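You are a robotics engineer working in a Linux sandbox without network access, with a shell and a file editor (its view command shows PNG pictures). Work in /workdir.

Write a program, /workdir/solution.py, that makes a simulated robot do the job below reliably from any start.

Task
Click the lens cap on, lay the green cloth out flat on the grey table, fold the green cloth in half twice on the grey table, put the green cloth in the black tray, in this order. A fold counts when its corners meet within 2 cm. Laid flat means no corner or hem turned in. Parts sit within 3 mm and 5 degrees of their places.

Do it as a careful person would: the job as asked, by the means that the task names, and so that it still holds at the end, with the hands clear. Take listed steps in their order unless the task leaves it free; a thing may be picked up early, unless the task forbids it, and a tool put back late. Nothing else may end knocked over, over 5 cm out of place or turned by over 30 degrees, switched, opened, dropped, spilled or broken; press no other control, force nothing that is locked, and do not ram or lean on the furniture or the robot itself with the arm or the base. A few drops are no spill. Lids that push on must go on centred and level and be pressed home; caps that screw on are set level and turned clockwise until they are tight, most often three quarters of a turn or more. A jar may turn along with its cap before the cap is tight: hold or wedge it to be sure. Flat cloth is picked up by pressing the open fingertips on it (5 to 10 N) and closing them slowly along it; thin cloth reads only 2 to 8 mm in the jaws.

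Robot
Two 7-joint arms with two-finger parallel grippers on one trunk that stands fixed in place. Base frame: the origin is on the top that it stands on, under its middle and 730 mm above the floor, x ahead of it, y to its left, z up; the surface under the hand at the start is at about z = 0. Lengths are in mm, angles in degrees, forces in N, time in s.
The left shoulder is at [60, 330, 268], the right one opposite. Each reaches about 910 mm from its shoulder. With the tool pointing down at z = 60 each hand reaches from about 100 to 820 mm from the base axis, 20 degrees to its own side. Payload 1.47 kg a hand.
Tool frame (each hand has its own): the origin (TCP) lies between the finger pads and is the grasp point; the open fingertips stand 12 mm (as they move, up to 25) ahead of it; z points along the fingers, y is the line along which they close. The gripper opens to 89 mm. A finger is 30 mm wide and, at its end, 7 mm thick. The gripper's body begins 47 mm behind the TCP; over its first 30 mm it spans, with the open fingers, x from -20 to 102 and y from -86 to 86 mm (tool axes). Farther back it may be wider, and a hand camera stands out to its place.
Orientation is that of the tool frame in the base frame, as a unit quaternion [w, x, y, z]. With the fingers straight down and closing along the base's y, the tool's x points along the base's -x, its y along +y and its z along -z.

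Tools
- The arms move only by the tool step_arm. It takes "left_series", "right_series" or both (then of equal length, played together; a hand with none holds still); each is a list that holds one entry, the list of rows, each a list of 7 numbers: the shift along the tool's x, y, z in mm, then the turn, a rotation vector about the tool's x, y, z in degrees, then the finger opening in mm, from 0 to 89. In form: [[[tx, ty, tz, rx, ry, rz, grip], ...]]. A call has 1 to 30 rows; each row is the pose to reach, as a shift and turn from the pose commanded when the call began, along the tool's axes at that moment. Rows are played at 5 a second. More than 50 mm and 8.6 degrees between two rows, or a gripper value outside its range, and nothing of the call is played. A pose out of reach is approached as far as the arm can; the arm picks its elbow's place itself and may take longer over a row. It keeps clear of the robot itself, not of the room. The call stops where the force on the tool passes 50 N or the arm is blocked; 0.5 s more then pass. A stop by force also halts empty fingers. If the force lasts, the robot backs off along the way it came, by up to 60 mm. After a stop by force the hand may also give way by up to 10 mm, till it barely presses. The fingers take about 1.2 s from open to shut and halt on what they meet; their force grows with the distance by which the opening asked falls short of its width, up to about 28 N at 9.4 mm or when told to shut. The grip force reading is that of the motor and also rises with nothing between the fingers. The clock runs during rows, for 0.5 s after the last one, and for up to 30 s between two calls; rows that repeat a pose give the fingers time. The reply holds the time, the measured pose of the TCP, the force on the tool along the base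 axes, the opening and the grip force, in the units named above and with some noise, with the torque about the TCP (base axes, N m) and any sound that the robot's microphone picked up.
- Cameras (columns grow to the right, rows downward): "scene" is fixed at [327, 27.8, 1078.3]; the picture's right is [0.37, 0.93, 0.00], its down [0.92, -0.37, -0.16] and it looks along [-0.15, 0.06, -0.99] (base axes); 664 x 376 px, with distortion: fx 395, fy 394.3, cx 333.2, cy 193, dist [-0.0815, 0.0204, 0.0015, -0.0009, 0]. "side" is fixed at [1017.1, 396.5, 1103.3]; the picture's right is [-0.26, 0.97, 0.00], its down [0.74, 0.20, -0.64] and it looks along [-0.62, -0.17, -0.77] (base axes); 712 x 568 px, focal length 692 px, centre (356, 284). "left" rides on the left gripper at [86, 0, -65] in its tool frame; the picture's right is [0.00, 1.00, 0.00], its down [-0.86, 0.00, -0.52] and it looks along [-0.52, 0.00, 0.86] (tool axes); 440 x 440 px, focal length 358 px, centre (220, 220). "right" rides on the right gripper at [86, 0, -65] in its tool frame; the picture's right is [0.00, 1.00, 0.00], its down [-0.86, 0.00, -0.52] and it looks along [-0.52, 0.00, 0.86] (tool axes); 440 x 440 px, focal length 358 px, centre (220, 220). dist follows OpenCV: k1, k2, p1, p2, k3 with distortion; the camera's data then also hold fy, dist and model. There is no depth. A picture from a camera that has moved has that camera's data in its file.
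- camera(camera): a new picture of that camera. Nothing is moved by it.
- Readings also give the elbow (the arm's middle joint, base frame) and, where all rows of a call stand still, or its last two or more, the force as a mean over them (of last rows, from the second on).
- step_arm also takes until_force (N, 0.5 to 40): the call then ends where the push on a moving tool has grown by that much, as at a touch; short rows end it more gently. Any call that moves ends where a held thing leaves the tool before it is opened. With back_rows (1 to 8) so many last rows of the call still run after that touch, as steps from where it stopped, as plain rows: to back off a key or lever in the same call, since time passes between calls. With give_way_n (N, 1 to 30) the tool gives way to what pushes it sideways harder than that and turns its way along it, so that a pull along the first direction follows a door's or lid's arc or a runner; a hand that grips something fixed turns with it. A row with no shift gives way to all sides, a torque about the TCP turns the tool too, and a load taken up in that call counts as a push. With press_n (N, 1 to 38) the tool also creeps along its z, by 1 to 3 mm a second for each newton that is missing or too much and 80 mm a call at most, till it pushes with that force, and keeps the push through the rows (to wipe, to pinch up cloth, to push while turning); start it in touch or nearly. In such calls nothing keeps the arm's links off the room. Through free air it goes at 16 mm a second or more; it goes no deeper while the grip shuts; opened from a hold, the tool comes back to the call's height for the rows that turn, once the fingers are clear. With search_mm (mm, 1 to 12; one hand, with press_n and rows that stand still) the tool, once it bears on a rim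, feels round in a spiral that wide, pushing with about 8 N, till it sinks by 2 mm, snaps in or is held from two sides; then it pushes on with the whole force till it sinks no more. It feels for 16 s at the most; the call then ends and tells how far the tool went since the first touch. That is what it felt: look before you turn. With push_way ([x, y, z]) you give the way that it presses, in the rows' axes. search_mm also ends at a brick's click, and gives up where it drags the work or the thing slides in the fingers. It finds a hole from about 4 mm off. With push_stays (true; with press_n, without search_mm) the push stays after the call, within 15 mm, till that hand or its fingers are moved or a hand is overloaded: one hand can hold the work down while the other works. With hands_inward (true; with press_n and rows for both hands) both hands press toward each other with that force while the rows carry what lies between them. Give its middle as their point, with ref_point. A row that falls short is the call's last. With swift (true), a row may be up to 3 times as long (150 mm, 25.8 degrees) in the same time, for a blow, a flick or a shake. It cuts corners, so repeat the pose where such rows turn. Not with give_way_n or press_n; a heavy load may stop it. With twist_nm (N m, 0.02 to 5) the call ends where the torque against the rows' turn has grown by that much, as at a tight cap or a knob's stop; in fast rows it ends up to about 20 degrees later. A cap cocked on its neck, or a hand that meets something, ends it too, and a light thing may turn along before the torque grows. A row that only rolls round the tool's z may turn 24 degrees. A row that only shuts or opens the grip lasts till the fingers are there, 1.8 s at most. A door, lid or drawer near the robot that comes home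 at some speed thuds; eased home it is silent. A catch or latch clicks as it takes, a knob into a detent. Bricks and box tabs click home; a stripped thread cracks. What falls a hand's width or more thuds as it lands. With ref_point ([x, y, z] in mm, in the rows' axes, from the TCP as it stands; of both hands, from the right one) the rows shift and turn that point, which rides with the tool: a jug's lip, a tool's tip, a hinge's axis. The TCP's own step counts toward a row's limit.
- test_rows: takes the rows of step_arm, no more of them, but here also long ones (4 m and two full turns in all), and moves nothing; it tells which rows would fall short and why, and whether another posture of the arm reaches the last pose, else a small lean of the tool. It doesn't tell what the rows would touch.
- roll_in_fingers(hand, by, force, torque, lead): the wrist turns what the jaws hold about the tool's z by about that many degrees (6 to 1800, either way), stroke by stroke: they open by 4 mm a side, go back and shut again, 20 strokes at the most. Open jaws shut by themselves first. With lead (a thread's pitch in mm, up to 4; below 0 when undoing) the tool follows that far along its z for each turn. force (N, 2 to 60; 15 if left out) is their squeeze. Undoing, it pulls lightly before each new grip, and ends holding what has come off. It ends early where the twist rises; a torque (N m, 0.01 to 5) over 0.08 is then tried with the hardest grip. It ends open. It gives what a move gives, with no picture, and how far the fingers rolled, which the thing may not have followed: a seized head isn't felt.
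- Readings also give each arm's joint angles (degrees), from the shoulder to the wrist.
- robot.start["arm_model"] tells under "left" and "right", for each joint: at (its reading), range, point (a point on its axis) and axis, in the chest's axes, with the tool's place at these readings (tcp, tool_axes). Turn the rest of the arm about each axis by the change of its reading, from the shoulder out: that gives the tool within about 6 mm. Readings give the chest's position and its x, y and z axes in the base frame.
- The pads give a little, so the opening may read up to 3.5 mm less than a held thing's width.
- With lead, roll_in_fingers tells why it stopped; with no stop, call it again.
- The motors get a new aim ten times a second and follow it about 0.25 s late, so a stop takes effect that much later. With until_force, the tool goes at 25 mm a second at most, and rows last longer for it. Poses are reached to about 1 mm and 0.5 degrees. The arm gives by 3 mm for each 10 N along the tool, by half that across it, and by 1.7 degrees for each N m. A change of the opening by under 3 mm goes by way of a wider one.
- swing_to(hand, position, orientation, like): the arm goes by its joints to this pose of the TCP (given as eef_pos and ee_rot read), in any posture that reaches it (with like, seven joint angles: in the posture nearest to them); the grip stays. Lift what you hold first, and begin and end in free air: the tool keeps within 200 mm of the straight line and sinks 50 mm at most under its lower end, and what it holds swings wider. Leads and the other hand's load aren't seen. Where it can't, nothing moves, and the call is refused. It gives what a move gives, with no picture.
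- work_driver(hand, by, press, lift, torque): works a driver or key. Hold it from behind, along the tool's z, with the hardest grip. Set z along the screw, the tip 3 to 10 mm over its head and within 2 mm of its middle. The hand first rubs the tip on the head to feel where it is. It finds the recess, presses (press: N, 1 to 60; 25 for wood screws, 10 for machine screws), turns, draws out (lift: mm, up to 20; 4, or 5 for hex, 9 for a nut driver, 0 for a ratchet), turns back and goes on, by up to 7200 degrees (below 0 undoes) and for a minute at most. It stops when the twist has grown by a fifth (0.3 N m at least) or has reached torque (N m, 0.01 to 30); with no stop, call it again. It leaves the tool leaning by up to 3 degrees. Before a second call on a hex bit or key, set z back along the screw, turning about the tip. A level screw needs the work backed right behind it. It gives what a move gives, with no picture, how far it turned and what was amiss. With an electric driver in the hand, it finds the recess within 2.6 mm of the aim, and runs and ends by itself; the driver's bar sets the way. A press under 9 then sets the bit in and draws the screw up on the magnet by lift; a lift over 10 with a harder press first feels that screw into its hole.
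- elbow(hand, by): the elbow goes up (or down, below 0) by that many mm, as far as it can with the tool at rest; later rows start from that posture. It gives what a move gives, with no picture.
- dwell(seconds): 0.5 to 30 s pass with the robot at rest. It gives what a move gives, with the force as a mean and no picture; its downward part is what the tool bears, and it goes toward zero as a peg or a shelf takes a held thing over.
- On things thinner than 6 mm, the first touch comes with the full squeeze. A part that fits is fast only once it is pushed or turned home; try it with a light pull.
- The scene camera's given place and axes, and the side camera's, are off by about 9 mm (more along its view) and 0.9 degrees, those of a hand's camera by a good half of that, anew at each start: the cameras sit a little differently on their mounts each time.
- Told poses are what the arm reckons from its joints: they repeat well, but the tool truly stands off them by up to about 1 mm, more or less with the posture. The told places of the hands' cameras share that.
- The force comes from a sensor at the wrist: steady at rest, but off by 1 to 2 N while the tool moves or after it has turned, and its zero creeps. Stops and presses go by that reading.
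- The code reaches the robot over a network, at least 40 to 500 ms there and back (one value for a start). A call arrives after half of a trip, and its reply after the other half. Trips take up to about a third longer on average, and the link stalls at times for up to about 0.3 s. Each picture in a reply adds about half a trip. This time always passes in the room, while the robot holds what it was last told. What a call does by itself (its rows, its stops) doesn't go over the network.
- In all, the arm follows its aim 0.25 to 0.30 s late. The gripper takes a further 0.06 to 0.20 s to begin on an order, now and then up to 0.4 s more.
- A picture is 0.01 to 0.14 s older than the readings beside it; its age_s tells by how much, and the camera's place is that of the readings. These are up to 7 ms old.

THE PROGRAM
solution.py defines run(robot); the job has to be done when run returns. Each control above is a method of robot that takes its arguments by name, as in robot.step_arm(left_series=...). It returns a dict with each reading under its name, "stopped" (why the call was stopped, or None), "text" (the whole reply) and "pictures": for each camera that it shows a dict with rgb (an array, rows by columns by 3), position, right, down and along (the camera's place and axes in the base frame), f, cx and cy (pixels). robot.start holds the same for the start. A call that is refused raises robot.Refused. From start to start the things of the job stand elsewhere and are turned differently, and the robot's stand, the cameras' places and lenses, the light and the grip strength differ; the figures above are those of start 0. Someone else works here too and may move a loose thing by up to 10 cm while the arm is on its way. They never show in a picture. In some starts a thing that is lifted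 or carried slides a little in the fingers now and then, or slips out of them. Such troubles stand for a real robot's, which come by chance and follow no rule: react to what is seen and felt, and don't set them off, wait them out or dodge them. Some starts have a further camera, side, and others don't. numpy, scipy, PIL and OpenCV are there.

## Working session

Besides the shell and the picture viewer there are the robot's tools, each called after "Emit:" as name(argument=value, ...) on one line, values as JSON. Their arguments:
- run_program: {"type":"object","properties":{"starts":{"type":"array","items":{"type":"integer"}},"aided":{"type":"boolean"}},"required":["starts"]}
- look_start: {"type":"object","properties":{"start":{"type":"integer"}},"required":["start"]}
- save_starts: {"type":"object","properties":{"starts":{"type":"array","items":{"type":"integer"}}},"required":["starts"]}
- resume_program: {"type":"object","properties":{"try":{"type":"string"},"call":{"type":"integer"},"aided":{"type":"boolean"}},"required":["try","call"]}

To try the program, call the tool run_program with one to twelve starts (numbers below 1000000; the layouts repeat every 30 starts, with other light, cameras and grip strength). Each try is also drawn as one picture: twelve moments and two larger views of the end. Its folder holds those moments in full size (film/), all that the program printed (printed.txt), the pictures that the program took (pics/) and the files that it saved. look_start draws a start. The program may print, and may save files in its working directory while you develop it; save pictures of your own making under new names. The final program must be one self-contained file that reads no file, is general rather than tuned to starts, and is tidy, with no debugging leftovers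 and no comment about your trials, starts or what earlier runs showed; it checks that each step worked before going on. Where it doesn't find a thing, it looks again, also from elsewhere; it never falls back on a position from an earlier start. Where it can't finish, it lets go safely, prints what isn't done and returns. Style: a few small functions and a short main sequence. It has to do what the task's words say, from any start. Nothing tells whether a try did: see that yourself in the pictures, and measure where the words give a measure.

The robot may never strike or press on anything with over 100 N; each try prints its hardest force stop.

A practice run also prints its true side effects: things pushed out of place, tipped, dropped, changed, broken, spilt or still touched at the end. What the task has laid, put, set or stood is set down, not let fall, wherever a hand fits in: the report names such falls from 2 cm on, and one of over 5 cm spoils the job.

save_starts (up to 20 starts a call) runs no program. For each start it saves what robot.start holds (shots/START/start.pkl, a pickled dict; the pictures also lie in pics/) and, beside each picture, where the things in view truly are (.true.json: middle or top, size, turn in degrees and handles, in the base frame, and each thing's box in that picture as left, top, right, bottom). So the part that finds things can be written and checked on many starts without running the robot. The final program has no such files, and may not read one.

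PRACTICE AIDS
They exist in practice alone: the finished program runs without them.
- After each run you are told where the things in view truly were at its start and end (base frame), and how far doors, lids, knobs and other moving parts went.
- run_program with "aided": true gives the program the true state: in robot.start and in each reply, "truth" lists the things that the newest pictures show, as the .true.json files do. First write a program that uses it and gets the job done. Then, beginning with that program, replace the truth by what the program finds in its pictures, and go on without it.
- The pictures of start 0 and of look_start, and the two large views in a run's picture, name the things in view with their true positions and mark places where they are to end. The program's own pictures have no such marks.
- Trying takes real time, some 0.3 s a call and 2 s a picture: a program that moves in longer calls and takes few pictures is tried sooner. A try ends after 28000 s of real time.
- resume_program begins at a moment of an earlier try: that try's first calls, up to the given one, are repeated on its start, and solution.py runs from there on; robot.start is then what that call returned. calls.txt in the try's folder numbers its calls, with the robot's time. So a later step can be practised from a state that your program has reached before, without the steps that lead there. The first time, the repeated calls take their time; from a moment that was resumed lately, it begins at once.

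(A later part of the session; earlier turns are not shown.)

```bash
cd /workdir; ls; wc -l src/* ex/*; cat src/a_rig.py
```

```text
dv.py
ex
kin.py
lg.py
md.py
mg.py
mont.py
mp.py
pics
runs
shots
solution.py
src
start0
t1.py
t2.py
tl.py
v
  156 src/a_rig.py
  120 src/b_see.py
  114 src/b_things.py
   23 src/c_room.py
  284 src/d_cloth.py
   59 src/dev.py
   17 ex/e1.py
   22 ex/e2.py
   29 ex/e3.py
   28 ex/e4.py
   16 ex/e5.py
   22 ex/e6.py
  135 ex/lib0.py
   22 ex/m7.py
   32 ex/m8.py
 1079 total
"""Cap the lens, then spread the green cloth, fold it twice and put it in the tray.

All places are in the table frame: the base frame turned about z until x runs along the
table's long edge, toward the end with the tray. Lengths in mm, angles in degrees.
"""
from collections import namedtuple

import cv2
import numpy as np
from scipy import ndimage, optimize
from scipy.spatial.transform import Rotation

LEFT, RIGHT = HANDS = ("left", "right")
OPEN, SHUT = 89.0, 0.0
TIP = 24.5                    # fingertips ahead of the TCP when nearly shut
REACH = 705.0                 # from the shoulder, with the tool upright near the table
CLOTH = 310.0                 # side of the square cloth
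PINCH = 50.0                  # opening with which cloth is pinched up
TRAY = np.array([274.0, 234.0, 30.0])
CAP_PROFILE = ((26.5, 0), (27.5, 2), (27.5, 14), (26.5, 16))      # (radius, height)
LENS_RADIUS, LENS_HEIGHT = 28.0, 60.0
RING_RADIUS, RING_HEIGHT = 27.2, 46.0                           # the bright ring round the lens
SEAT = 52.0                   # height of the cap's rim when it is home

Pose = namedtuple("Pose", "place turn grip", defaults=(None, None, None))


class Setback(Exception):
    """A step did not work out."""


# ---------------------------------------------------------------- geometry

def unit(angle):
    return np.array([np.cos(np.radians(angle)), np.sin(np.radians(angle))])


def bearing(vector):
    return np.degrees(np.arctan2(vector[1], vector[0]))


def length(vectors):
    return np.linalg.norm(vectors, axis=-1)


def wrap(angle, period=360.0):
    return (angle + period / 2) % period - period / 2


def at(point, height):
    return np.array([point[0], point[1], height], float)


def aim(heading, lean=0.0):
    """Tool pointing down, its camera on the side `heading`, the fingers swung that way by `lean`."""
    return Rotation.from_euler("ZYX", [heading, -lean, 180], degrees=True)


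# ---------------------------------------------------------------- the robot

class Rig:
    """The robot and its newest readings, in the table frame."""

    def __init__(self, robot):
        self.robot = robot
        self.state = dict(robot.start)
        self.grip = {hand: min(OPEN, self.gap(hand)) for hand in HANDS}
        self.camera_error = np.zeros(6)       # shift and turn of the left hand's camera on its mount
        self.use_frame(0.0)

    def use_frame(self, yaw):
        self.frame = Rotation.from_euler("z", -yaw, degrees=True)
        self.shoulder = {hand: self.frame.apply([60, side * 330, 0])[:2] for hand, side in zip(HANDS, (1, -1))}

    def call(self, tool, **arguments):
        reply = getattr(self.robot, tool)(**arguments)
        self.state.update(reply)
        return reply

    def place(self, hand):
        return self.frame.apply(self.state[hand + "_eef_pos"])

    def turn(self, hand):
        return self.frame * Rotation.from_quat(np.roll(self.state[hand + "_ee_rot"], -1))

    def gap(self, hand):
        return self.state[hand + "_finger_gap"]

    def holds(self, hand):
        return self.gap(hand) > max(0.6, self.grip[hand])

    def facing(self, hand, point):
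        return bearing(point[:2] - self.shoulder[hand])

    def look(self):
        picture = self.call("camera", camera=LEFT)["pictures"][LEFT]
        return View(picture, self.frame, self.camera_error)

    def rows(self, hand, poses):
        place, back = self.place(hand), self.turn(hand).inv()
        return [np.r_[back.apply(pose.place - place), (back * pose.turn).as_rotvec(degrees=True),
                      np.clip(pose.grip, SHUT, OPEN)].tolist() for pose in poses]

    def sample(self, paths, step, least):
        """Cut the hands' waypoints into rows, so that the hands pass their waypoints together."""
        last = {hand: Pose(self.place(hand), self.turn(hand), self.grip[hand]) for hand in paths}
        poses = {hand: [] for hand in paths}
        for waypoints in zip(*paths.values()):
            goal = {hand: Pose(*(old if new is None else new for old, new in zip(last[hand], pose)))
                    for hand, pose in zip(paths, waypoints)}
            spin = {hand: (last[hand].turn.inv() * goal[hand].turn).as_rotvec() for hand in paths}
            count = int(np.ceil(max(least, *(length(goal[h].place - last[h].place) / step for h in paths),
                                    *(np.degrees(length(spin[h])) / 7.5 for h in paths))))
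            for hand in paths:
                a, b = last[hand], goal[hand]
                poses[hand] += [Pose(a.place + t * (b.place - a.place),
                                     a.turn * Rotation.from_rotvec(t * spin[hand]),
                                     a.grip + t * (b.grip - a.grip)) for t in np.arange(1, count + 1) / count]
            last = goal
        return poses

    def move(self, paths, step=45.0, least=1, **options):
        """Take each hand through its waypoints; tells whether all arrived."""
        poses = self.sample(paths, step, least)
        while True:
            reply = self.call("step_arm", **options,
                              **{hand + "_series": [self.rows(hand, poses[hand][:30])] for hand in poses})
            reached = {hand: poses[hand][:30][-1] for hand in poses}
            self.grip.update({hand: pose.grip for hand, pose in reached.items()})
            if reply["stopped"]:
                return False
            rest = {hand: poses[hand][30:] for hand in poses}
            if not all(rest.values()):
                return all(length(self.place(hand) - pose.place) < 8 for hand, pose in reached.items())
            poses = self.sample(rest, 49.0, 1)

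    def can_follow(self, hand, poses):
        return "fall short" not in self.robot.test_rows(**{hand + "_series": [self.rows(hand, poses)]})["text"]

    def go(self, hand, place=None, turn=None, grip=None, **options):
        return self.move({hand: [Pose(place, turn, grip)]}, **options)

    def rise(self, height, hands=HANDS):
        low = [hand for hand in hands if self.place(hand)[2] < height - 5]
        if low:
            self.move({hand: [Pose(at(self.place(hand), height))] for hand in low})

    def swing(self, hand, place, turn):
        """Go to a pose in free air by the joints, ending elbow up with the wrist mid-range."""
        back = self.frame.inv()
        facing = bearing(back.apply(at(place[:2] - self.shoulder[hand], 0)))
        like = [facing if hand == RIGHT else -facing, -20, 0, 120, 0, 80, 0]
        self.call("swing_to", hand=hand, position=back.apply(place).tolist(), like=[float(a) for a in like],
                  orientation=np.roll((back * turn).as_quat(), 1).tolist())
```

```bash
cd /workdir; cat src/b_see.py; cat src/b_things.py
```

```text
# ---------------------------------------------------------------- pictures

CAMERA_PLACE = np.array([86.0, 0.0, -65.0])     # of a hand's camera, in its tool frame


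class View:
    """A hand camera's picture with its geometry, put right by the error of the camera's mount."""

    def __init__(self, picture, frame, error):
        self.picture = picture
        self.rgb = np.asarray(picture["rgb"], np.float32)
        axes = frame.apply([picture[key] for key in ("right", "down", "along")])
        self.place = frame.apply(picture["position"]) + error[:3] @ axes
        self.axes = Rotation.from_rotvec(error[3:], degrees=True).as_matrix() @ axes

    def project(self, points):
        local = (points - self.place) @ self.axes.T
        centre = np.array([self.picture["cx"], self.picture["cy"]]) - 0.5
        return centre + self.picture["f"] * local[..., :2] / np.maximum(local[..., 2:], 1.0)

    def colours(self, points):
        """The colours seen at a 2-d array of points; NaN outside the picture."""
        pixels = self.project(points).astype(np.float32)
        return cv2.remap(self.rgb, pixels[..., 0], pixels[..., 1], cv2.INTER_LINEAR, borderValue=(np.nan,) * 3)


def grid(low, high, height, pitch=1.0):
    """Points of a level plane, as an array indexed [y, x]."""
    x, y = np.meshgrid(np.arange(low[0], high[0], pitch), np.arange(low[1], high[1], pitch))
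    return np.stack([x, y, np.full(x.shape, height)], -1)


def viewpoint(target, distance, heading, slant=0.0):
    """The pose that shows `target` clear of the fingers, the line of sight swung by `slant` to `heading`."""
    turn = aim(heading, 19 + slant)
    sight = aim(heading, slant).apply([0, 0, 1])
    return Pose(target - distance * sight - turn.apply(CAMERA_PLACE), turn, OPEN)


def is_green(rgb):
    red, green, blue = np.moveaxis(rgb, -1, 0)
    return (green > 1.3 * red + 3) & (green > 1.2 * blue + 3)


def largest_outline(mask):
    outlines, _ = cv2.findContours(mask.astype(np.uint8), cv2.RETR_EXTERNAL, cv2.CHAIN_APPROX_NONE)
    return max(outlines, key=cv2.contourArea)[:, 0] if outlines else None


class Cloth:
    """The cloth's outline on the table, as one picture shows it."""

    def __init__(self, view, low, high, height=2.0):
        self.origin = np.array(low, float)
        self.image = view.colours(grid(low, high, height))
        mask = ndimage.binary_opening(is_green(cv2.GaussianBlur(self.image, (0, 0), 0.8)))
        pixels = largest_outline(ndimage.binary_closing(mask, iterations=2))
        if pixels is None or cv2.contourArea(pixels) < 4000:
            raise Setback("the cloth is not in sight")
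        if cv2.contourArea(pixels, oriented=True) < 0:
            pixels = pixels[::-1].copy()
        self.mask = cv2.fillPoly(np.zeros(mask.shape, np.float32), [pixels], 1.0)
        self.outline = pixels + self.origin         # runs anticlockwise
        self.spread = self.mask.sum() / CLOTH ** 2
        bends = cv2.approxPolyDP(pixels, 4, True)[:, 0]
        self.bends = sorted({int(np.argmin(length(pixels - bend))) for bend in bends})

    def cover(self, points):
        pixels = np.moveaxis(points - self.origin, -1, 0)[::-1]
        return ndimage.map_coordinates(self.mask, pixels, order=1)

    def stretch(self, first, last):
        """The outline from one index on to another."""
        count = len(self.outline)
        return self.outline[np.arange(first, first + (last - first) % count + 1) % count]

    def angle(self, index, reach):
        """The inner angle at a point of the outline, between the points `reach` away from it."""
        arms = np.roll(self.outline, -index, 0) - self.outline[index]
        far = arms[length(arms) >= reach]
        return (bearing(far[-1]) - bearing(far[0])) % 360

    def squareness(self, index):
        """1 at a crisp right angle, falling to 0 for other shapes."""
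        return np.exp(-((self.angle(index, 45) - 91) / 16) ** 2 - ((self.angle(index, 14) - 96) / 25) ** 2)

    def quadrangle(self):
        """Corners of the four straight sides that fit the outline best, anticlockwise."""
        corners = cv2.boxPoints(cv2.minAreaRect(self.outline.astype(np.float32))).astype(float)
        for _ in range(3):
            sides = np.roll(corners, -1, 0) - corners
            offsets = self.outline[:, None] - corners
            share = (offsets * sides).sum(-1) / length(sides) ** 2
            nearest = np.argmin(length(offsets - np.clip(share, 0, 1)[..., None] * sides), 1)
            lines = []
            for k in range(4):
                points = self.outline[(nearest == k) & (abs(share[:, k] - 0.5) < 0.46)]
                if len(points) < 10:
                    return corners
                dx, dy, x, y = cv2.fitLine(points.astype(np.float32), cv2.DIST_HUBER, 0, 0.01, 0.01).ravel()
                lines.append([dy, -dx, dx * y - dy * x])
            meets = np.cross(np.roll(lines, 1, 0), lines)
            if abs(meets[:, 2]).min() < 0.5:
                return corners
            corners = meets[:, :2] / meets[:, 2:]
        return corners

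    def flaws(self):
        """Of the quadrangle: its sides, how far each corner is cut off, how far the outline strays."""
        corners = self.quadrangle()
        cut = length(self.outline[:, None] - corners).min(0)
        shape = corners.astype(np.float32)
        stray = max(abs(cv2.pointPolygonTest(shape, point.tolist(), True)) for point in self.outline)
        return length(np.roll(corners, -1, 0) - corners), cut, stray

    def is_flat(self):
        sides, cut, stray = self.flaws()
        return self.spread > 0.94 and sides.min() > 0.955 * CLOTH and cut.max() < 9 and stray < 9


def circle(radius, angles):
    return np.c_[radius * unit(angles).T, np.zeros(len(angles))]


def find_cap(view, near, within, free_height=False):
    """The middle of the red cap's lower rim, from its silhouette; None if it is not that near."""
    red, green, blue = np.moveaxis(cv2.GaussianBlur(view.rgb, (0, 0), 0.7), -1, 0)
    excess = red - np.maximum(green, blue)
    labels, _ = ndimage.label((excess > 0.42 * red + 5) & (green < 1.3 * blue + 12))
    around = np.arange(0, 360, 4)
    shell = np.concatenate([circle(radius, around) + (0, 0, z) for radius, z in CAP_PROFILE])
    ways = unit(np.arange(-200, 21, 10) if free_height else np.arange(0, 360, 15))
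    expected = cv2.contourArea(cv2.convexHull(view.project(near + shell).astype(np.float32)))
    free = 3 if free_height else 2
    sizes = np.bincount(labels.ravel())
    for label in 1 + np.flatnonzero(sizes[1:] > 0.3 * expected):
        blob = labels == label
        mask = ndimage.binary_dilation(blob, iterations=3) & (excess > 0.35 * np.median(excess[blob]))
        extent = (largest_outline(mask) @ ways).max(0) + 0.3
        fit = optimize.least_squares(lambda p: (view.project(np.r_[p, near[free:]] + shell) @ ways).max(0) - extent,
                                     near[:free], loss="soft_l1", f_scale=0.7)
        if np.median(abs(fit.fun)) < 0.6 + 0.02 * expected ** 0.5 and length(fit.x - near[:free]) < within:
            return np.r_[fit.x, near[free:]]
    return None


def find_ring(view, near, within):
    """The middle of the bright ring round the lens, from close by; None if it is not that near."""
    arc = circle(RING_RADIUS, bearing(view.place[:2] - near[:2]) + np.linspace(-72, 72, 49))

    def contrast(middles, gap):
        points = np.reshape(middles, (-1, 1, 3)) + arc
        shade = [np.log(view.colours(points + (0, 0, z)).mean(-1) + 15) for z in (-gap, -1, 1, gap)]
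        return np.nan_to_num(np.minimum(shade[1] - shade[0], shade[2] - shade[3])).mean(1)

    middles = grid(near[:2] - within, near[:2] + within, RING_HEIGHT).reshape(-1, 3)
    middle = middles[np.argmax(contrast(middles, 3.5))]
    for size in (3.0, 1.0):
        middle = optimize.minimize(lambda p: -contrast(p, 2.0)[0], middle, method="Nelder-Mead",
                                   options={"initial_simplex": middle + size * np.eye(4, 3), "xatol": 0.02}).x
    return middle if contrast(middle, 3.0)[0] > 0.4 and abs(middle[2] - RING_HEIGHT) < 14 else None


def brightness(view, points):
    """Log brightness at a 2-d array of points; NaN where the cloth hides them."""
    rgb = view.colours(points)
    return np.where(is_green(rgb), np.nan, np.log(rgb.mean(-1) + 10))


def find_lens(view, room):
    """Where the dark silhouette of the lens stands on the table; None if nowhere."""
    points = grid((0, room.edge), (room.end + 40, room.edge + 720), 0, 3)
    ways = circle(1 / 3, np.arange(0, 360, 18))

    def around(radius, heights):
        shade = np.fmax(*(cv2.GaussianBlur(brightness(view, points + (0, 0, z)), (0, 0), 0.7) for z in heights))
        return np.sort([np.roll(shade, (y, x), (0, 1)) for x, y, _ in np.round(radius * ways).astype(int)], 0)

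    score = np.nan_to_num(around(LENS_RADIUS + 10, (0, SEAT))[2:10].mean(0)
                          - around(LENS_RADIUS - 5, (4, SEAT))[10:19].mean(0))
    score[(room.margin(points) < 0) | (tray_distance(room.tray, points) < 15) | (length(points) < 110)] = 0
    LOG('lens score', score.max().round(2), score[length(points - points.reshape(-1, 3)[score.argmax()]) > 50].max().round(2))
    return points.reshape(-1, 3)[score.argmax(), :2] if score.max() > 0.3 else None


def tray_distance(tray, points):
    """How far points lie outside the tray; below zero within it."""
    local = abs((points[..., :2] - tray[:2]) @ np.array([unit(tray[2]), unit(tray[2] + 90)]).T)
    return (local - TRAY[:2] / 2).max(-1)


def find_tray(view, near):
    """(x, y, yaw) of the dark rectangle of the tray's rim; None if there is none."""
    ends = np.array([(1, 1), (-1, 1), (-1, -1), (1, -1)])
    rim = np.concatenate([np.linspace(a, b, 14)[1:-1] for a, b in zip(ends, np.roll(ends, -1, 0))])
    outward = np.trunc(rim)

    def contrast(middles, yaw, size, band):
        axes = np.array([at(unit(yaw), 0), at(unit(yaw + 90), 0)])
        out, within = (brightness(view, middles[:, None] + (rim * size / 2 + step * outward) @ axes)
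                       for step in (band, -band))
        return np.clip(np.nan_to_num(out - within), -0.3, 1.2).mean(1)

    middles = grid(near - 200, near + 200, TRAY[2], 10).reshape(-1, 3)
    yaws = np.arange(-90, 90, 6)
    scores = np.array([contrast(middles, yaw, TRAY[:2], 12) for yaw in yaws])
    row, column = np.unravel_index(scores.argmax(), scores.shape)
    shape = np.r_[middles[column, :2], yaws[row], TRAY[:2]]
    for band in (7, 3):
        fit = optimize.minimize(lambda p: -contrast(at(p, TRAY[2])[None], p[2], p[3:], band)[0], shape,
                                method="Nelder-Mead", options={"initial_simplex": shape + band / 2 * np.eye(6, 5)})
        shape = fit.x
    LOG('tray', -fit.fun, *shape[3:])
    return shape[:3] if fit.fun < -0.2 and abs(shape[3:] - TRAY[:2]).max() < 18 else None


def find_table(views, middle):
    """(yaw, y of the edge, x of the end) of the table's corner, which is greyer than the floor."""
    points = grid(middle - 340, middle + 340, 0, 4)
    rgb = np.array([view.colours(points) for view in views])
    tint = np.log(rgb + 5) @ (-0.5, 1, -0.5)
    usable = (rgb.mean(-1) > 0.45 * np.nanmedian(rgb)) & (abs(tint) < 0.2) & (length(points[..., :2] - middle) < 340)
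    places = np.broadcast_to(points[..., :2], usable.shape + (2,))[usable] - middle
    tint = np.clip(tint[usable] - np.percentile(tint[usable], 30), 0, 0.06)
    angles, steps = np.arange(0, 360, 0.5), []
    for angle in angles:
        bins = ((places @ unit(angle) + 340) / 2).astype(int)
        profile = np.bincount(bins, tint, 340) / (np.bincount(bins, None, 340) + 20)
        steps.append(ndimage.gaussian_filter1d(profile, 2, order=1))
    best, offsets = np.max(steps, 1), 2 * np.argmax(steps, 1) - 339 + middle @ unit(angles)
    end = np.argmax(np.minimum(best, np.roll(best, 180)) + 0.5 * (best + np.roll(best, 180)))
    return angles[end], -offsets[end - 180], offsets[end]
```

```bash
cd /workdir; cat src/c_room.py; cat src/d_cloth.py; cat src/dev.py
```

```text
class Room:
    """What is known of the table and the things that stand on it."""

    def __init__(self, edge, end):
        self.edge, self.end = edge, end     # y of the long edge, x of the end
        self.lens = None
        self.tray = None

    def margin(self, points):
        """How far points lie inside the table's edge and end."""
        return np.minimum(points[..., 1] - self.edge, self.end - points[..., 0])

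    def free_patch(self, width, depth):
        """The middle of a patch of that size that keeps clear of the lens, the tray and the edges."""
        middles = grid((250, self.edge), (self.end, self.edge + 300), 0, 3)[..., :2].reshape(-1, 2)
        half = np.array([width, depth]) / 2
        clear = np.min([self.margin(middles + half * (1, -1)),
                        length(np.maximum(abs(middles - self.lens) - half, 0)) - LENS_RADIUS - 20,
                        middles[:, 0] - half[0] - (self.tray[0] + TRAY[0] / 2) - 25], 0)
        handy = length(middles - (self.end - 250, self.edge + half[1]))
        return middles[np.argmax(np.minimum(clear, 20) - 0.02 * handy)]


# ---------------------------------------------------------------- handling the cloth

def survey(rig, room):
    """Look down on the work area with the left hand's camera, the right hand out of the way."""
    rig.rise(130)
    middle = np.array([room.end - 235, room.edge + 175, 0])
    rig.move({LEFT: [viewpoint(middle, 580, -90)],
              RIGHT: [Pose(np.array([110, room.edge + 30, 200]), aim(-45), OPEN)]})
    return Cloth(rig.look(LEFT), middle[:2] - (380, 260), middle[:2] + (320, 330))


def fingertips(point, height, turn, grip=None):
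    """The pose that has the shut fingertips at that height over the point."""
    return Pose(at(point, height) - turn.apply([0, 0, TIP]), turn, grip)


def pinch(rig, holds, floor=0.0, opening=PINCH, draw=0.0):
    """Press the open fingertips on the cloth at each hand's (point, turn) and close them along it.

    While they close, two hands move toward each other by `draw` each.
    """
    middle = np.mean([point for point, _ in holds.values()], 0)
    tilt = {hand: 15 * abs(turn.apply([1, 0, 0])[2]) for hand, (_, turn) in holds.items()}
    if not rig.move({hand: [fingertips(point, 110, turn, opening)] for hand, (point, turn) in holds.items()}):
        raise Setback("the hands can't get over the cloth")
    rig.move({hand: [fingertips(point, floor + tilt[hand] + 3, turn)] for hand, (point, turn) in holds.items()},
             step=30)
    rig.move({hand: [Pose()] for hand in holds}, least=3, press_n=7)
    rig.move({hand: [Pose(rig.place(hand) + at(draw * unit(bearing(middle - point)), 0), grip=SHUT)]
              for hand, (point, _) in holds.items()}, least=6 if draw else 3, press_n=7)
    rig.move({hand: [Pose(rig.place(hand) + (0, 0, 35))] for hand in holds}, step=15)
    if not all(rig.holds(hand) for hand in holds):
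        raise Setback("the fingers came up without the cloth")


def carry(rig, paths, step=40.0):
    """Move with the cloth in hand, and make sure that it is still there."""
    rig.move(paths, step)
    if not all(rig.holds(hand) for hand in paths):
        raise Setback("the cloth slipped from the fingers")


def laying_curve(hang):
    """(advance, height) of the hands that lays cloth of that hanging length, its lower hem trailing."""
    lying = np.array([0.03, 0.1, 0.25, 0.45, 0.65, 0.85]) * hang
    pull, free = 0.4 * lying, hang - lying
    return np.r_[[[0, hang + 8]],
                 np.c_[15 + lying + pull * np.arcsinh(free / pull), np.hypot(free, pull) - pull + 0.03 * lying],
                 [[15 + hang, 9]]]


def abreast(waypoints):
    """Paths for both hands from (middle, span, line's bearing, height, lean) of the line between them."""
    return {hand: [fingertips(np.array(middle) + side * span / 2 * unit(line), height, aim(line - 90, lean))
                   for middle, span, line, height, lean in waypoints]
            for hand, side in zip(HANDS, (1, -1))}


def let_go(rig, shifts, opening=PINCH):
    rig.move({hand: [Pose(rig.place(hand) + at(shift, 0), grip=opening)] for hand, shift in shifts.items()},
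             least=4)
    rig.rise(130, shifts)


def pinch_point(cloth, room, near, line, opening=PINCH):
    """The point closest to `near` where both fingertips, closing along `line`, land on supported cloth."""
    points = near + grid((-90, -90), (91, 91), 0, 2)[..., :2].reshape(-1, 2)
    axes = np.array([unit(line), unit(line + 90)])
    width = np.linspace(-14, 14, 15)
    good = np.ones(len(points), bool)
    for offset in (-opening / 2 - 7, -opening / 2, opening / 2, opening / 2 + 7):
        tip = points[:, None] + np.c_[np.full(15, offset), width] @ axes
        good &= (cloth.cover(tip) * (room.margin(tip) > 0)).mean(1) > 0.62
    if not good.any():
        return None
    return points[good][np.argmin(length(points[good] - near))]


def assign_hands(rig, cloth, room, first, second):
    """Pinch points for the two hands near two places of the outline, or None if they are out of reach."""
    line = bearing(second - first)
    points = [pinch_point(cloth, room, place, line) for place in (first, second)]
    if points[0] is None or points[1] is None or length(points[0] - points[1]) < 165:
        return None
    across = unit(bearing(rig.shoulder[LEFT] - rig.shoulder[RIGHT]) - 10)
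    right, left = sorted(points, key=lambda point: point @ across)
    if length(right - rig.shoulder[RIGHT]) > REACH or not 215 < length(left - rig.shoulder[LEFT]) < REACH:
        return None
    return {LEFT: left, RIGHT: right}


def hem_choices(cloth, held_side):
    """(merit, start, end) of the stretches of the outline that look like a free hem."""
    choices = []
    for first in cloth.bends:
        for last in cloth.bends:
            points = cloth.stretch(first, last)
            chord = points[-1] - points[0]
            if not 200 < length(chord) < 1.06 * CLOTH:
                continue
            outward = unit(bearing(chord) - 90)
            bow = abs((points - points[0]) @ outward).max()
            ends = sorted([cloth.squareness(first), cloth.squareness(last)])
            merit = length(chord) / CLOTH + ends[1] + 0.6 * ends[0] - bow / 40
            if outward @ held_side > 0.8:
                merit -= 0.8
            if bow < 45:
                choices.append((merit, points[0], points[-1]))
    return choices


def far_choices(cloth, random):
    """(merit, one, other) of pairs of outer points that lie far apart."""
    hull = cv2.convexHull(cloth.outline[cloth.bends].astype(np.float32))[:, 0].astype(float)
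    return [(length(a - b) / CLOTH + random.uniform(0, 0.15), a, b)
            for k, a in enumerate(hull) for b in hull[:k]]


def choose_holds(rig, cloth, room, held_side, stuck, random):
    """Where the hands take the cloth next, and whether that is by both ends of a whole hem."""
    hems = [] if stuck else [choice for choice in hem_choices(cloth, held_side) if choice[0] > 0.7]
    for choices in (hems, far_choices(cloth, random)):
        for merit, first, second in sorted(choices, key=lambda choice: -choice[0])[:12]:
            points = assign_hands(rig, cloth, room, first, second)
            if points:
                DEBUG(cloth, points, f"{'hem' if choices is hems else 'far'} {merit:.2f} {length(first - second):.0f}")
                return points, choices is hems and length(first - second) > 0.93 * CLOTH
    DEBUG(cloth, {}, "none")
    return None, False


def lift_taut(rig, room, points):
    """Pinch the cloth at two points, lift it and draw it taut along the table; gives the hands' span."""
    middle, chord = (points[LEFT] + points[RIGHT]) / 2, points[LEFT] - points[RIGHT]
    line = wrap(bearing(chord) - 35) + 35
    draw = np.clip((length(chord) - 160) / 2, 1, 22)
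    pinch(rig, {hand: (points[hand], aim(line - 90)) for hand in HANDS}, draw=draw)
    span = length(chord) - 2 * draw - 8
    station = np.array([room.end - 235, room.edge + 130])
    carry(rig, abreast([(middle + t * (station - middle), span, (1 - t) * line, 120 + 250 * t ** 0.5, 15 * t)
                        for t in np.linspace(0.1, 1, 6)]))
    rig.move(abreast([(station, max(span + 10, 370), 0, 370, 15)]), until_force=2)
    return length(rig.place(LEFT) - rig.place(RIGHT)) - 4


def draw_in(rig, room, span, depth):
    """Lower the hanging cloth beside the table and draw it in over the edge."""
    x, y = room.free_patch(span + 64, depth)
    outside, stop = room.edge - 30, y + depth / 2 - 5
    carry(rig, abreast([((x, outside), span, 0, 390, 25), ((x, outside), span, 0, 150, 10),
                        ((x, room.edge + 20), span, 0, 70, 0), ((x, stop - 60), span, 0, 35, 0),
                        ((x, stop), span, 0, 9, 0)]), step=32)


def lay_out(rig, room, span):
    """Lay the cloth, which hangs by a whole hem, down toward the table's edge."""
    x, y = room.free_patch(CLOTH, CLOTH)
    curve = laying_curve(CLOTH - 25)
    start = y - CLOTH / 2 + 5 + curve[-1, 0] + 15
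    curve[1:, 0] += 15
    carry(rig, abreast([((x, start - advance), span, 0, height, -height / 15) for advance, height in curve]), step=32)


def drag_out(rig, room):
    """Lay the cloth that hangs in one hand down lengthwise along the table."""
    hand = LEFT if rig.holds(LEFT) else RIGHT
    y, far = room.edge + 160, room.end - (70 if hand == LEFT else 210)
    heading = -45 if hand == LEFT else 0
    rig.move({hand: [fingertips(rig.place(hand), 330, aim(heading, 20)), fingertips((far, y), 330, aim(heading, 30)),
                     fingertips((room.end - 380, y), 30, aim(heading))]}, step=35)
    let_go(rig, {hand: (0, 0)}, OPEN)


def set_down(rig, room):
    """After a setback: lay down whatever the hands still hold, and open them."""
    holding = [hand for hand in HANDS if rig.holds(hand) and rig.grip[hand] == SHUT and rig.place(hand)[2] > 90]
    for hand in HANDS:
        if hand not in holding[:1]:
            rig.go(hand, grip=PINCH)
    if holding:
        other = RIGHT if holding[0] == LEFT else LEFT
        rig.rise(130, [other])
        rig.go(other, at(rig.shoulder[other] + (300, 0), 300), aim(-45))
        drag_out(rig, room)


def spread_cloth(rig, room, rounds=9):
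    """Lift the cloth by two points and lay it down, again and again, until it lies flat."""
    random = np.random.default_rng(0)
    held_side, history = np.zeros(2), []
    for _ in range(rounds):
        cloth = survey(rig, room)
        if cloth.is_flat() and room.margin(cloth.outline).min() > -3:
            DEBUG(cloth, {}, "flat")
            return cloth
        history.append(cloth.spread)
        stuck = len(history) > 2 and max(history[-2:]) < min(history[-3] + 0.05, 0.7)
        if stuck:
            history.clear()
        points, whole_hem = choose_holds(rig, cloth, room, held_side, stuck, random)
        try:
            if points is None:
                point = pinch_point(cloth, room, cloth.outline[np.argmax(cloth.outline[:, 0])], 0)
                pinch(rig, {LEFT: (point, aim(-90))})
                drag_out(rig, room)
                held_side = np.zeros(2)
                continue
            inward = unit(bearing(points[LEFT] - points[RIGHT]) + 90) @ (cloth.outline.mean(0) - points[LEFT]) > 0
            span = lift_taut(rig, room, points)
            outward = whole_hem and inward and cloth.spread > 0.7 and abs(span - (CLOTH - 85)) < 30
            LOG('span', round(span), 'whole', whole_hem, 'inward', inward, 'outward', outward)
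            if outward:
                lay_out(rig, room, span)
            else:
                draw_in(rig, room, span, min(CLOTH, CLOTH ** 2 / (span + 64)))
            let_go(rig, {LEFT: (22, 0), RIGHT: (-22, 0)})
            held_side = np.array([0, -1 if outward else 1])
        except Setback as setback:
            print("Trying again:", setback)
            set_down(rig, room)
    DEBUG(survey(rig, room), {}, "last")
    raise Setback("the cloth would not lie flat")


def fold(rig, points, turns, start, way):
    """Pinch the fold line at both ends, lift until the halves hang together, and lay them down."""
    pinch(rig, {hand: (points[hand], turns[hand]) for hand in HANDS})
    middle, chord = (points[LEFT] + points[RIGHT]) / 2, points[LEFT] - points[RIGHT]
    square = Rotation.from_euler("z", wrap(way + 90 - bearing(chord), 180), degrees=True)
    hang = CLOTH / 2 - PINCH / 2 + 4
    paths = {}
    for hand in HANDS:
        arm = square.apply(at(points[hand] - middle, 0))[:2]
        paths[hand] = [fingertips(points[hand], hang + 30, turns[hand]),
                       fingertips(start + arm, hang + 25, square * turns[hand])]
        paths[hand] += [fingertips(start + arm + advance * unit(way), height, square * turns[hand])
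                        for advance, height in laying_curve(hang) + np.c_[[0] + [30] * 7, [0] * 8]]
    carry(rig, {hand: path[:2] for hand, path in paths.items()}, step=20)
    PEEK(rig, 'hung')
    carry(rig, {hand: path[2:] for hand, path in paths.items()}, step=20)
    PEEK(rig, 'laid')
    let_go(rig, {hand: 28 * unit(way) for hand in HANDS}, 36)


def side_middles(cloth, way):
    """The middles of the outline's two sides that face along and against `way`."""
    corners = cloth.quadrangle()
    middles = (corners + np.roll(corners, -1, 0)) / 2
    k = np.argmax(middles @ unit(way))
    return middles[k], middles[k - 2]


def fold_twice(rig, room, cloth):
    left, right = side_middles(cloth, 0)
    line = bearing(left - right)
    points = {LEFT: left - 8 * unit(line), RIGHT: right + 8 * unit(line)}
    fold(rig, points, {hand: aim(line) for hand in HANDS}, np.array([room.end - 230, room.edge + 15]), 90)
    cloth = survey(rig, room)
    DEBUG(cloth, {}, "fold1")
    left, right = side_middles(cloth, 90)
    line = bearing(left - right)
    points = {LEFT: left - 20 * unit(line), RIGHT: right + 20 * unit(line)}
    fold(rig, points, {LEFT: aim(line - 180, 18), RIGHT: aim(line - 180, -18)},
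         np.array([room.end - 165, room.edge + 130]), 180)
    cloth = survey(rig, room)
    DEBUG(cloth, {}, "fold2")
    return cloth


def put_in_tray(rig, room, cloth, tray):
    crease, hems = side_middles(cloth, 180)
    line = bearing(hems - crease)
    pinch(rig, {RIGHT: (crease + 10 * unit(line), aim(line))}, floor=4)
    hang = CLOTH / 2 - 15
    curve = laying_curve(hang) + np.c_[[0] + [30] * 7, [4] * 8]
    start = tray + (curve[-1, 0] - CLOTH / 4 + 20, 0)
    carry(rig, {RIGHT: [fingertips(crease, hang + 60, aim(0)), fingertips(start, hang + 60, aim(0))]}, step=20)
    PEEK(rig, 'hung')
    carry(rig, {RIGHT: [fingertips(start - (advance, 0), height, aim(0)) for advance, height in curve]}, step=20)
    let_go(rig, {RIGHT: (0, 0)})
    rig.move({RIGHT: [viewpoint(at(tray, 5), 400, 0)]})
    DEBUG(Cloth(rig.look(RIGHT), tray - 200, tray + 200, 8), {}, "tray")



# ======== practice wrapper
import builtins, pickle, time, traceback
def LOG(*a):
    with open('log.txt','a') as f: builtins.print('#',*a,file=f)
def _w(s):
    with open('log.txt','a') as f: f.write(s+'\n')
print=LOG
_F=Rotation.from_euler('z',-45,degrees=True)
class Spy:
    def __init__(s,r):
        s.r=r; s.start=r.start; s.Refused=r.Refused; s.T={}; s.n=0; s.t0=time.time(); s.see(r.start); s.pic=None
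        global SPY; SPY=s
    def see(s,rep):
        for x in rep.get('truth') or []: s.T[x['name']]=x
    def own(s):
        t=s.T.get('green cloth')
        return (_F.apply(t['own_corners']).round().astype(int).tolist(),t['lies_open'],t['top_z']) if t else None
    def __getattr__(s,name):
        def f(**kw):
            try: rep=getattr(s.r,name)(**kw)
            except s.r.Refused as e:
                _w(f'REFUSED {name} {e}'); raise
            s.n+=1; s.see(rep)
            opt={k:v for k,v in kw.items() if not k.endswith('series') and k not in('position','orientation','like')}
            hs=[h for h in HANDS if h+'_series' in kw or kw.get('hand')==h]
            if name=='camera':
                s.pic=rep['pictures'][kw['camera']]; _w(f"{s.n} cam {kw['camera']}")
                p=dict(s.pic); p['rgb']=cv2.imencode('.png',np.asarray(p['rgb']))[1]
                pickle.dump((p,dict(s.T),{k:v for k,v in s.last.items() if k not in('pictures','truth','text')}),open(f"p{s.n:03d}_{kw['camera']}.pkl",'wb'))
            elif name!='test_rows':
                s.last=rep
                for h in hs: _w(f"{s.n} [{time.time()-s.t0:.0f}s t={rep['t']}] {h} {_F.apply(rep[h+'_eef_pos']).round(1).tolist()} F {_F.apply(rep[h+'_wrist_force']).round(1).tolist()} T {_F.apply(rep[h+'_ft_torque']).round(2).tolist()} gap {rep[h+'_finger_gap']} {rep[h+'_finger_force']} q {np.round(rep[h+'_joint angles']).astype(int).tolist()} {opt or ''}")
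            e=[l for l in rep['text'].split('\n') if not l.startswith(('left_','right_','chest','t:','left joints allow','right joints allow','taken','stops so far','hardest press'))]
            if e: _w(f'{s.n}  >> '+' | '.join(e).replace("the force on the tool changed by as much as was asked; the commanded pose now lies on the row's line, as far along as the tool got","felt"))
            return rep
        return f
def DEBUG(cloth,points,tag):
    o=SPY.own(); fl=cloth.flaws()
    im=np.nan_to_num(cloth.image)[...,::-1].astype(np.uint8).copy()
    P=lambda p: tuple(np.round(np.array(p[:2])-cloth.origin).astype(int).tolist())
    for h,p in points.items(): cv2.circle(im,P(p),9,(255,0,0) if h==LEFT else (0,0,255),2)
    d=''
    if o:
        for c in o[0]: cv2.circle(im,P(c),6,(0,255,255),1)
        c=np.array(o[0],float)
        if tag.startswith(('fold','tray')): d=np.sort([length(c[i]-c[j]) for i in range(4) for j in range(i)]).round().astype(int).tolist()
    im=im[::-1].copy()
    cv2.putText(im,f'{SPY.n} {tag} {cloth.spread:.2f}',(60,im.shape[0]-12),0,1.0,(0,255,255),2)
    cv2.imwrite(f'd{SPY.n:03d}.jpg',im)
    _w(f'CLOTH {SPY.n} {tag} sp {cloth.spread:.2f} sides {fl[0].round().astype(int).tolist()} cut {fl[1].max():.0f} stray {fl[2]:.0f} | {o} {d}')
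def PEEK(rig,tag):
    if SPY.T:
        rig.look('side'); _w(f'PEEK {SPY.n} {tag} {SPY.own()}')
_run=run
def run(robot):
    s=Spy(robot); s.last=robot.start
    try: _run(s)
    except Exception: LOG('CRASH',traceback.format_exc())
```

```bash
cd /workdir; cat ex/m7.py; cat ex/m8.py; cat tl.py t2.py lg.py md.py mp.py
```

```text
def true_room(rig):
    room=Room(-325.0,655.0); T=SPY.T
    room.lens=rig.frame.apply(T['camera lens']['centre'])[:2] if 'camera lens' in T else np.array([300.,100])
    room.tray=np.array([50.,-235]); return room
def clear_true(rig,room):
    T=SPY.T; tray=T.get('black tray') or T['cloth tray']
    rig.swing(RIGHT,np.array([150,-300,250.]),aim(0)); rig.swing(LEFT,np.array([480,-60,330.]),aim(-65))
    cloth=survey(rig,room); DEBUG(cloth,{},'start')
    p=cloth.outline.mean(0)+(-75,0)
    pinch(rig,{LEFT:(p,aim(-90))},floor=12)
    carry(rig,{LEFT:[Pose(at(p,300)),Pose(np.array([500,-120,480.]))]})
    yaw=tray['yaw']-45; tc=rig.frame.apply(tray.get('centre') or tray['top'])[:2]; p=tc+118*unit(yaw-90)-30*unit(yaw)
    rig.move({RIGHT:[Pose(at(p,110),aim(yaw),30),Pose(at(p,36))]}); rig.go(RIGHT,grip=0)
    rig.move({RIGHT:[Pose(np.array([p[0]-40,-355,36]),aim(0)),Pose(np.array([20,-355,36.]))]},step=30)
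    rig.go(RIGHT,grip=30); rig.move({RIGHT:[Pose(np.array([20,-355,80.])),Pose(np.array([60,-330,150.]))]})
    drag_out(rig,room)
def run(robot):
    rig=Rig(robot,45); room=true_room(rig)
    clear_true(rig,room)
    cloth=spread_cloth(rig,room,7)
    cloth=fold_twice(rig,room,cloth)
    put_in_tray(rig,room,cloth,room.tray)
def polar_path(rig,goal,lean):
    S=rig.shoulder[LEFT]; a=rig.place(LEFT); b0=bearing(a[:2]-S); b1=bearing(goal[:2]-S); r0=length(a[:2]-S); r1=length(goal[:2]-S)
    n=int(abs(b1-b0)/7)+1
    return [Pose(at(S+(r0+t*(r1-r0))*unit(b0+t*(b1-b0)),a[2]+t*(goal[2]-a[2])),aim(b0+t*(b1-b0),lean)) for t in np.arange(1,n+1)/n]
def near(rig,p,z,lean):
    b=bearing(p[:2]-rig.shoulder[LEFT]); v=viewpoint(at(p,z),200,b,lean-19)
    rig.move({LEFT:polar_path(rig,v.place,lean)}); rig.look(LEFT)
def run(robot):
    rig=Rig(robot,45); T=SPY.T; P=lambda n: rig.frame.apply(T[n]['centre'])
    rig.swing(RIGHT,np.array([120,-280,250.]),aim(0)); rig.swing(LEFT,np.array([446,-92,400.]),aim(-60))
    for h in (-140,0,-90):
        rig.move({LEFT:[viewpoint(np.array([420,-100,0.]),600,h)]}); rig.look(LEFT)
    S=rig.shoulder[LEFT]; cap=P('lens cap'); lens=P('camera lens'); L=-25
    rnd=np.random.default_rng(int(cap[0]*7+cap[1]))
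    rig.go(LEFT,at(S+330*unit(-60),250),aim(-60,L))
    near(rig,lens,60,L); near(rig,cap,16,L)
    b=bearing(cap[:2]-S); turn=aim(b,L)
    tip=at(cap[:2]-8*unit(b),9.0); tcp=tip-turn.apply([0,0,21.5])
    r=rig.call('test_rows',left_series=[rig.rows(LEFT,[Pose(tcp+(0,0,40),turn,80),Pose(tcp,turn,80),Pose(at(S+60*unit(b),30),aim(b),80)])]); LOG({k:v for k,v in r.items() if k not in('truth','pictures')})
    rig.move({LEFT:[Pose(tcp+(0,0,40),turn,80),Pose(tcp)]}); rig.go(LEFT,grip=40)
    hold=rig.turn(LEFT).inv().apply(at(cap,0)-rig.place(LEFT))
    rig.go(LEFT,at(tcp,130)); rig.look(LEFT)
    near(rig,lens,60,L); lens=P('camera lens')
    b=bearing(lens[:2]-S); turn=aim(b,L); off=rnd.choice([0,1.5,3,4.5])*unit(rnd.uniform(0,360)); LOG('offset',off.round(1),length(off))
    seat=at(lens[:2]+off,53)-turn.apply(hold)
    rig.move({LEFT:[Pose(seat+(0,0,35),turn),Pose(seat+(0,0,11))]}); rig.look(LEFT); LOG('seat',seat.round(1))
    down=rig.turn(LEFT).inv().apply([0,0,-1]).tolist()
    for f in (6,18,34):
        rig.go(LEFT,least=4,press_n=f,push_way=down); rig.look(LEFT); LOG(f,T['lens cap'],T['camera lens']['centre'])
    rig.go(LEFT,rig.place(LEFT)+(0,0,8)); rig.call('dwell',seconds=0.5); rig.look(LEFT); LOG('pull',T['lens cap']['centre'],T['camera lens']['centre'],rig.state['left_wrist_force'])
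    rig.go(LEFT,least=3,press_n=3,push_way=down)
    rig.go(LEFT,grip=80); rig.rise(130,[LEFT]); near(rig,lens,60,L)
import pickle,cv2,numpy as np,glob,sys,re
exec(open('src/a_rig.py').read()); exec(open('src/b_see.py').read())
from mont import mont
np.set_printoptions(precision=2,suppress=True,linewidth=200)
F=Rotation.from_euler('z',-45,degrees=True)
def load(f):
    p,T,S=pickle.load(open(f,'rb')); p['rgb']=cv2.imdecode(p['rgb'],1); return p,T,S
def starts(run): return sorted((int(d.split('start')[1]) for d in glob.glob(f'runs/{run}_*')))
from tl import *
exec(open('src/b_things.py').read()); exec(open('src/c_room.py').read())
import time
sc=[]
def LOG(*a): sc.append('/'.join('%.3g'%x for x in a[1:]))
ims=[]
for s in starts('013'):
    L=[load(f'runs/013_start{s}/p{n:03d}_left.pkl') for n in (4,6,8)]; V=[View(p,F,np.zeros(6)) for p,_,_ in L]; T=L[-1][1]
    mid=np.array([483.,-150]); room=Room(-325,655); sc.clear()
    tr=T.get('black tray'); tt=at(F.apply(tr['centre']),tr['yaw']-45); room.tray=tt
    lens=F.apply(T['camera lens']['centre'])[:2]
    f=lambda x,y: None if x is None else (x[:len(y)]-y).round().astype(int).tolist()
    print(s,'tray',*[f(find_tray(v,mid),tt) for v in V],'lens',*[f(find_lens(v,room),lens) for v in V],*sc)
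    if s in(11,13,28):
        v=V[1]; t=find_tray(v,mid); im=np.nan_to_num(v.colours(grid(t[:2]-190,t[:2]+190,30,0.8)))[...,::-1].astype(np.uint8).copy()
        for tp,col in((t,(0,0,255)),(tt,(0,255,255))): cv2.polylines(im,[cv2.boxPoints((tuple((tp[:2]-t[:2]+190)/.8),(350,300),tp[2])).round().astype(int)],True,col,1)
        ims.append(im)
mont(ims,3,'v/a.png')
import sys,glob,re
run=sys.argv[1]
st=sys.argv[2].split(',') if len(sys.argv)>2 else sorted((d.split('start')[1] for d in glob.glob(f'runs/{run}_*')),key=int)
for s in st:
    print('==',s); g={}
    for l in open(f'runs/{run}_start{s}/log.txt'):
        m=re.search(r'\] (left|right) .* gap (\S+) (\S+)',l)
        if m: g[m[1][0]]=m[2]+'/'+m[3]
        if l.startswith('CLOTH'): print(' ',l[6:].strip().replace(', ',',').replace(' {}',''),*[k+v for k,v in sorted(g.items()) if float(v.split('/')[0])<20])
        elif ('>>' in l and 'taken' not in l) or 'STOP' in l or 'REFUSED' in l or l.startswith('#'): print(' ',l.strip()[:170])
import sys,glob,os
from mont import *
# md.py run scale starts [cols] : debug top views, one row per start
run=sys.argv[1]; sc=float(sys.argv[2])
st=sys.argv[3].split(',') if sys.argv[3]!='all' else sorted((d.split('start')[1] for d in glob.glob(f'runs/{run}_*')),key=int)
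rows=[sorted(glob.glob(f'runs/{run}_start{s}/d*.jpg')) for s in st]
cols=int(sys.argv[4]) if len(sys.argv)>4 else max(map(len,rows))
ims=[];lab=[]
for s,fs in zip(st,rows):
    n=-(-len(fs)//cols)*cols
    for i in range(n):
        if i<len(fs):
            im=cv2.imread(fs[i]); im=cv2.resize(im,(440,371),interpolation=cv2.INTER_AREA); ims.append(im); lab.append(s)
        else: ims.append(np.zeros((371,440,3),np.uint8)); lab.append('')
mont(ims,cols,'v/a.png',sc,lab)
import sys,glob,os
from mont import *
# mp.py rundir cols scale pattern...
d=sys.argv[1]; cols=int(sys.argv[2]); sc=float(sys.argv[3]); fs=[]
d=glob.glob('runs/'+d+'*')[0]
for p in sys.argv[4:]:
    if '-' in p and p[0].isdigit():
        a,b=map(int,p.split('-')); fs+=[f for f in sorted(glob.glob(d+'/pics/*.png')) if a<=int(os.path.basename(f).split('_')[0])<=b]
    elif p.startswith('/'): fs+=sorted(glob.glob(d+p+'*.png'))
    else: fs+=sorted(glob.glob(d+'/pics/*'+p+'*.png'))
ims=[cv2.imread(f) for f in fs]
ims=[cv2.resize(i,None,fx=440/max(i.shape),fy=440/max(i.shape),interpolation=cv2.INTER_AREA) for i in ims]
mont(ims,cols,'v/a.png',sc,[os.path.basename(f)[:-4] for f in fs]); print(len(fs))
```

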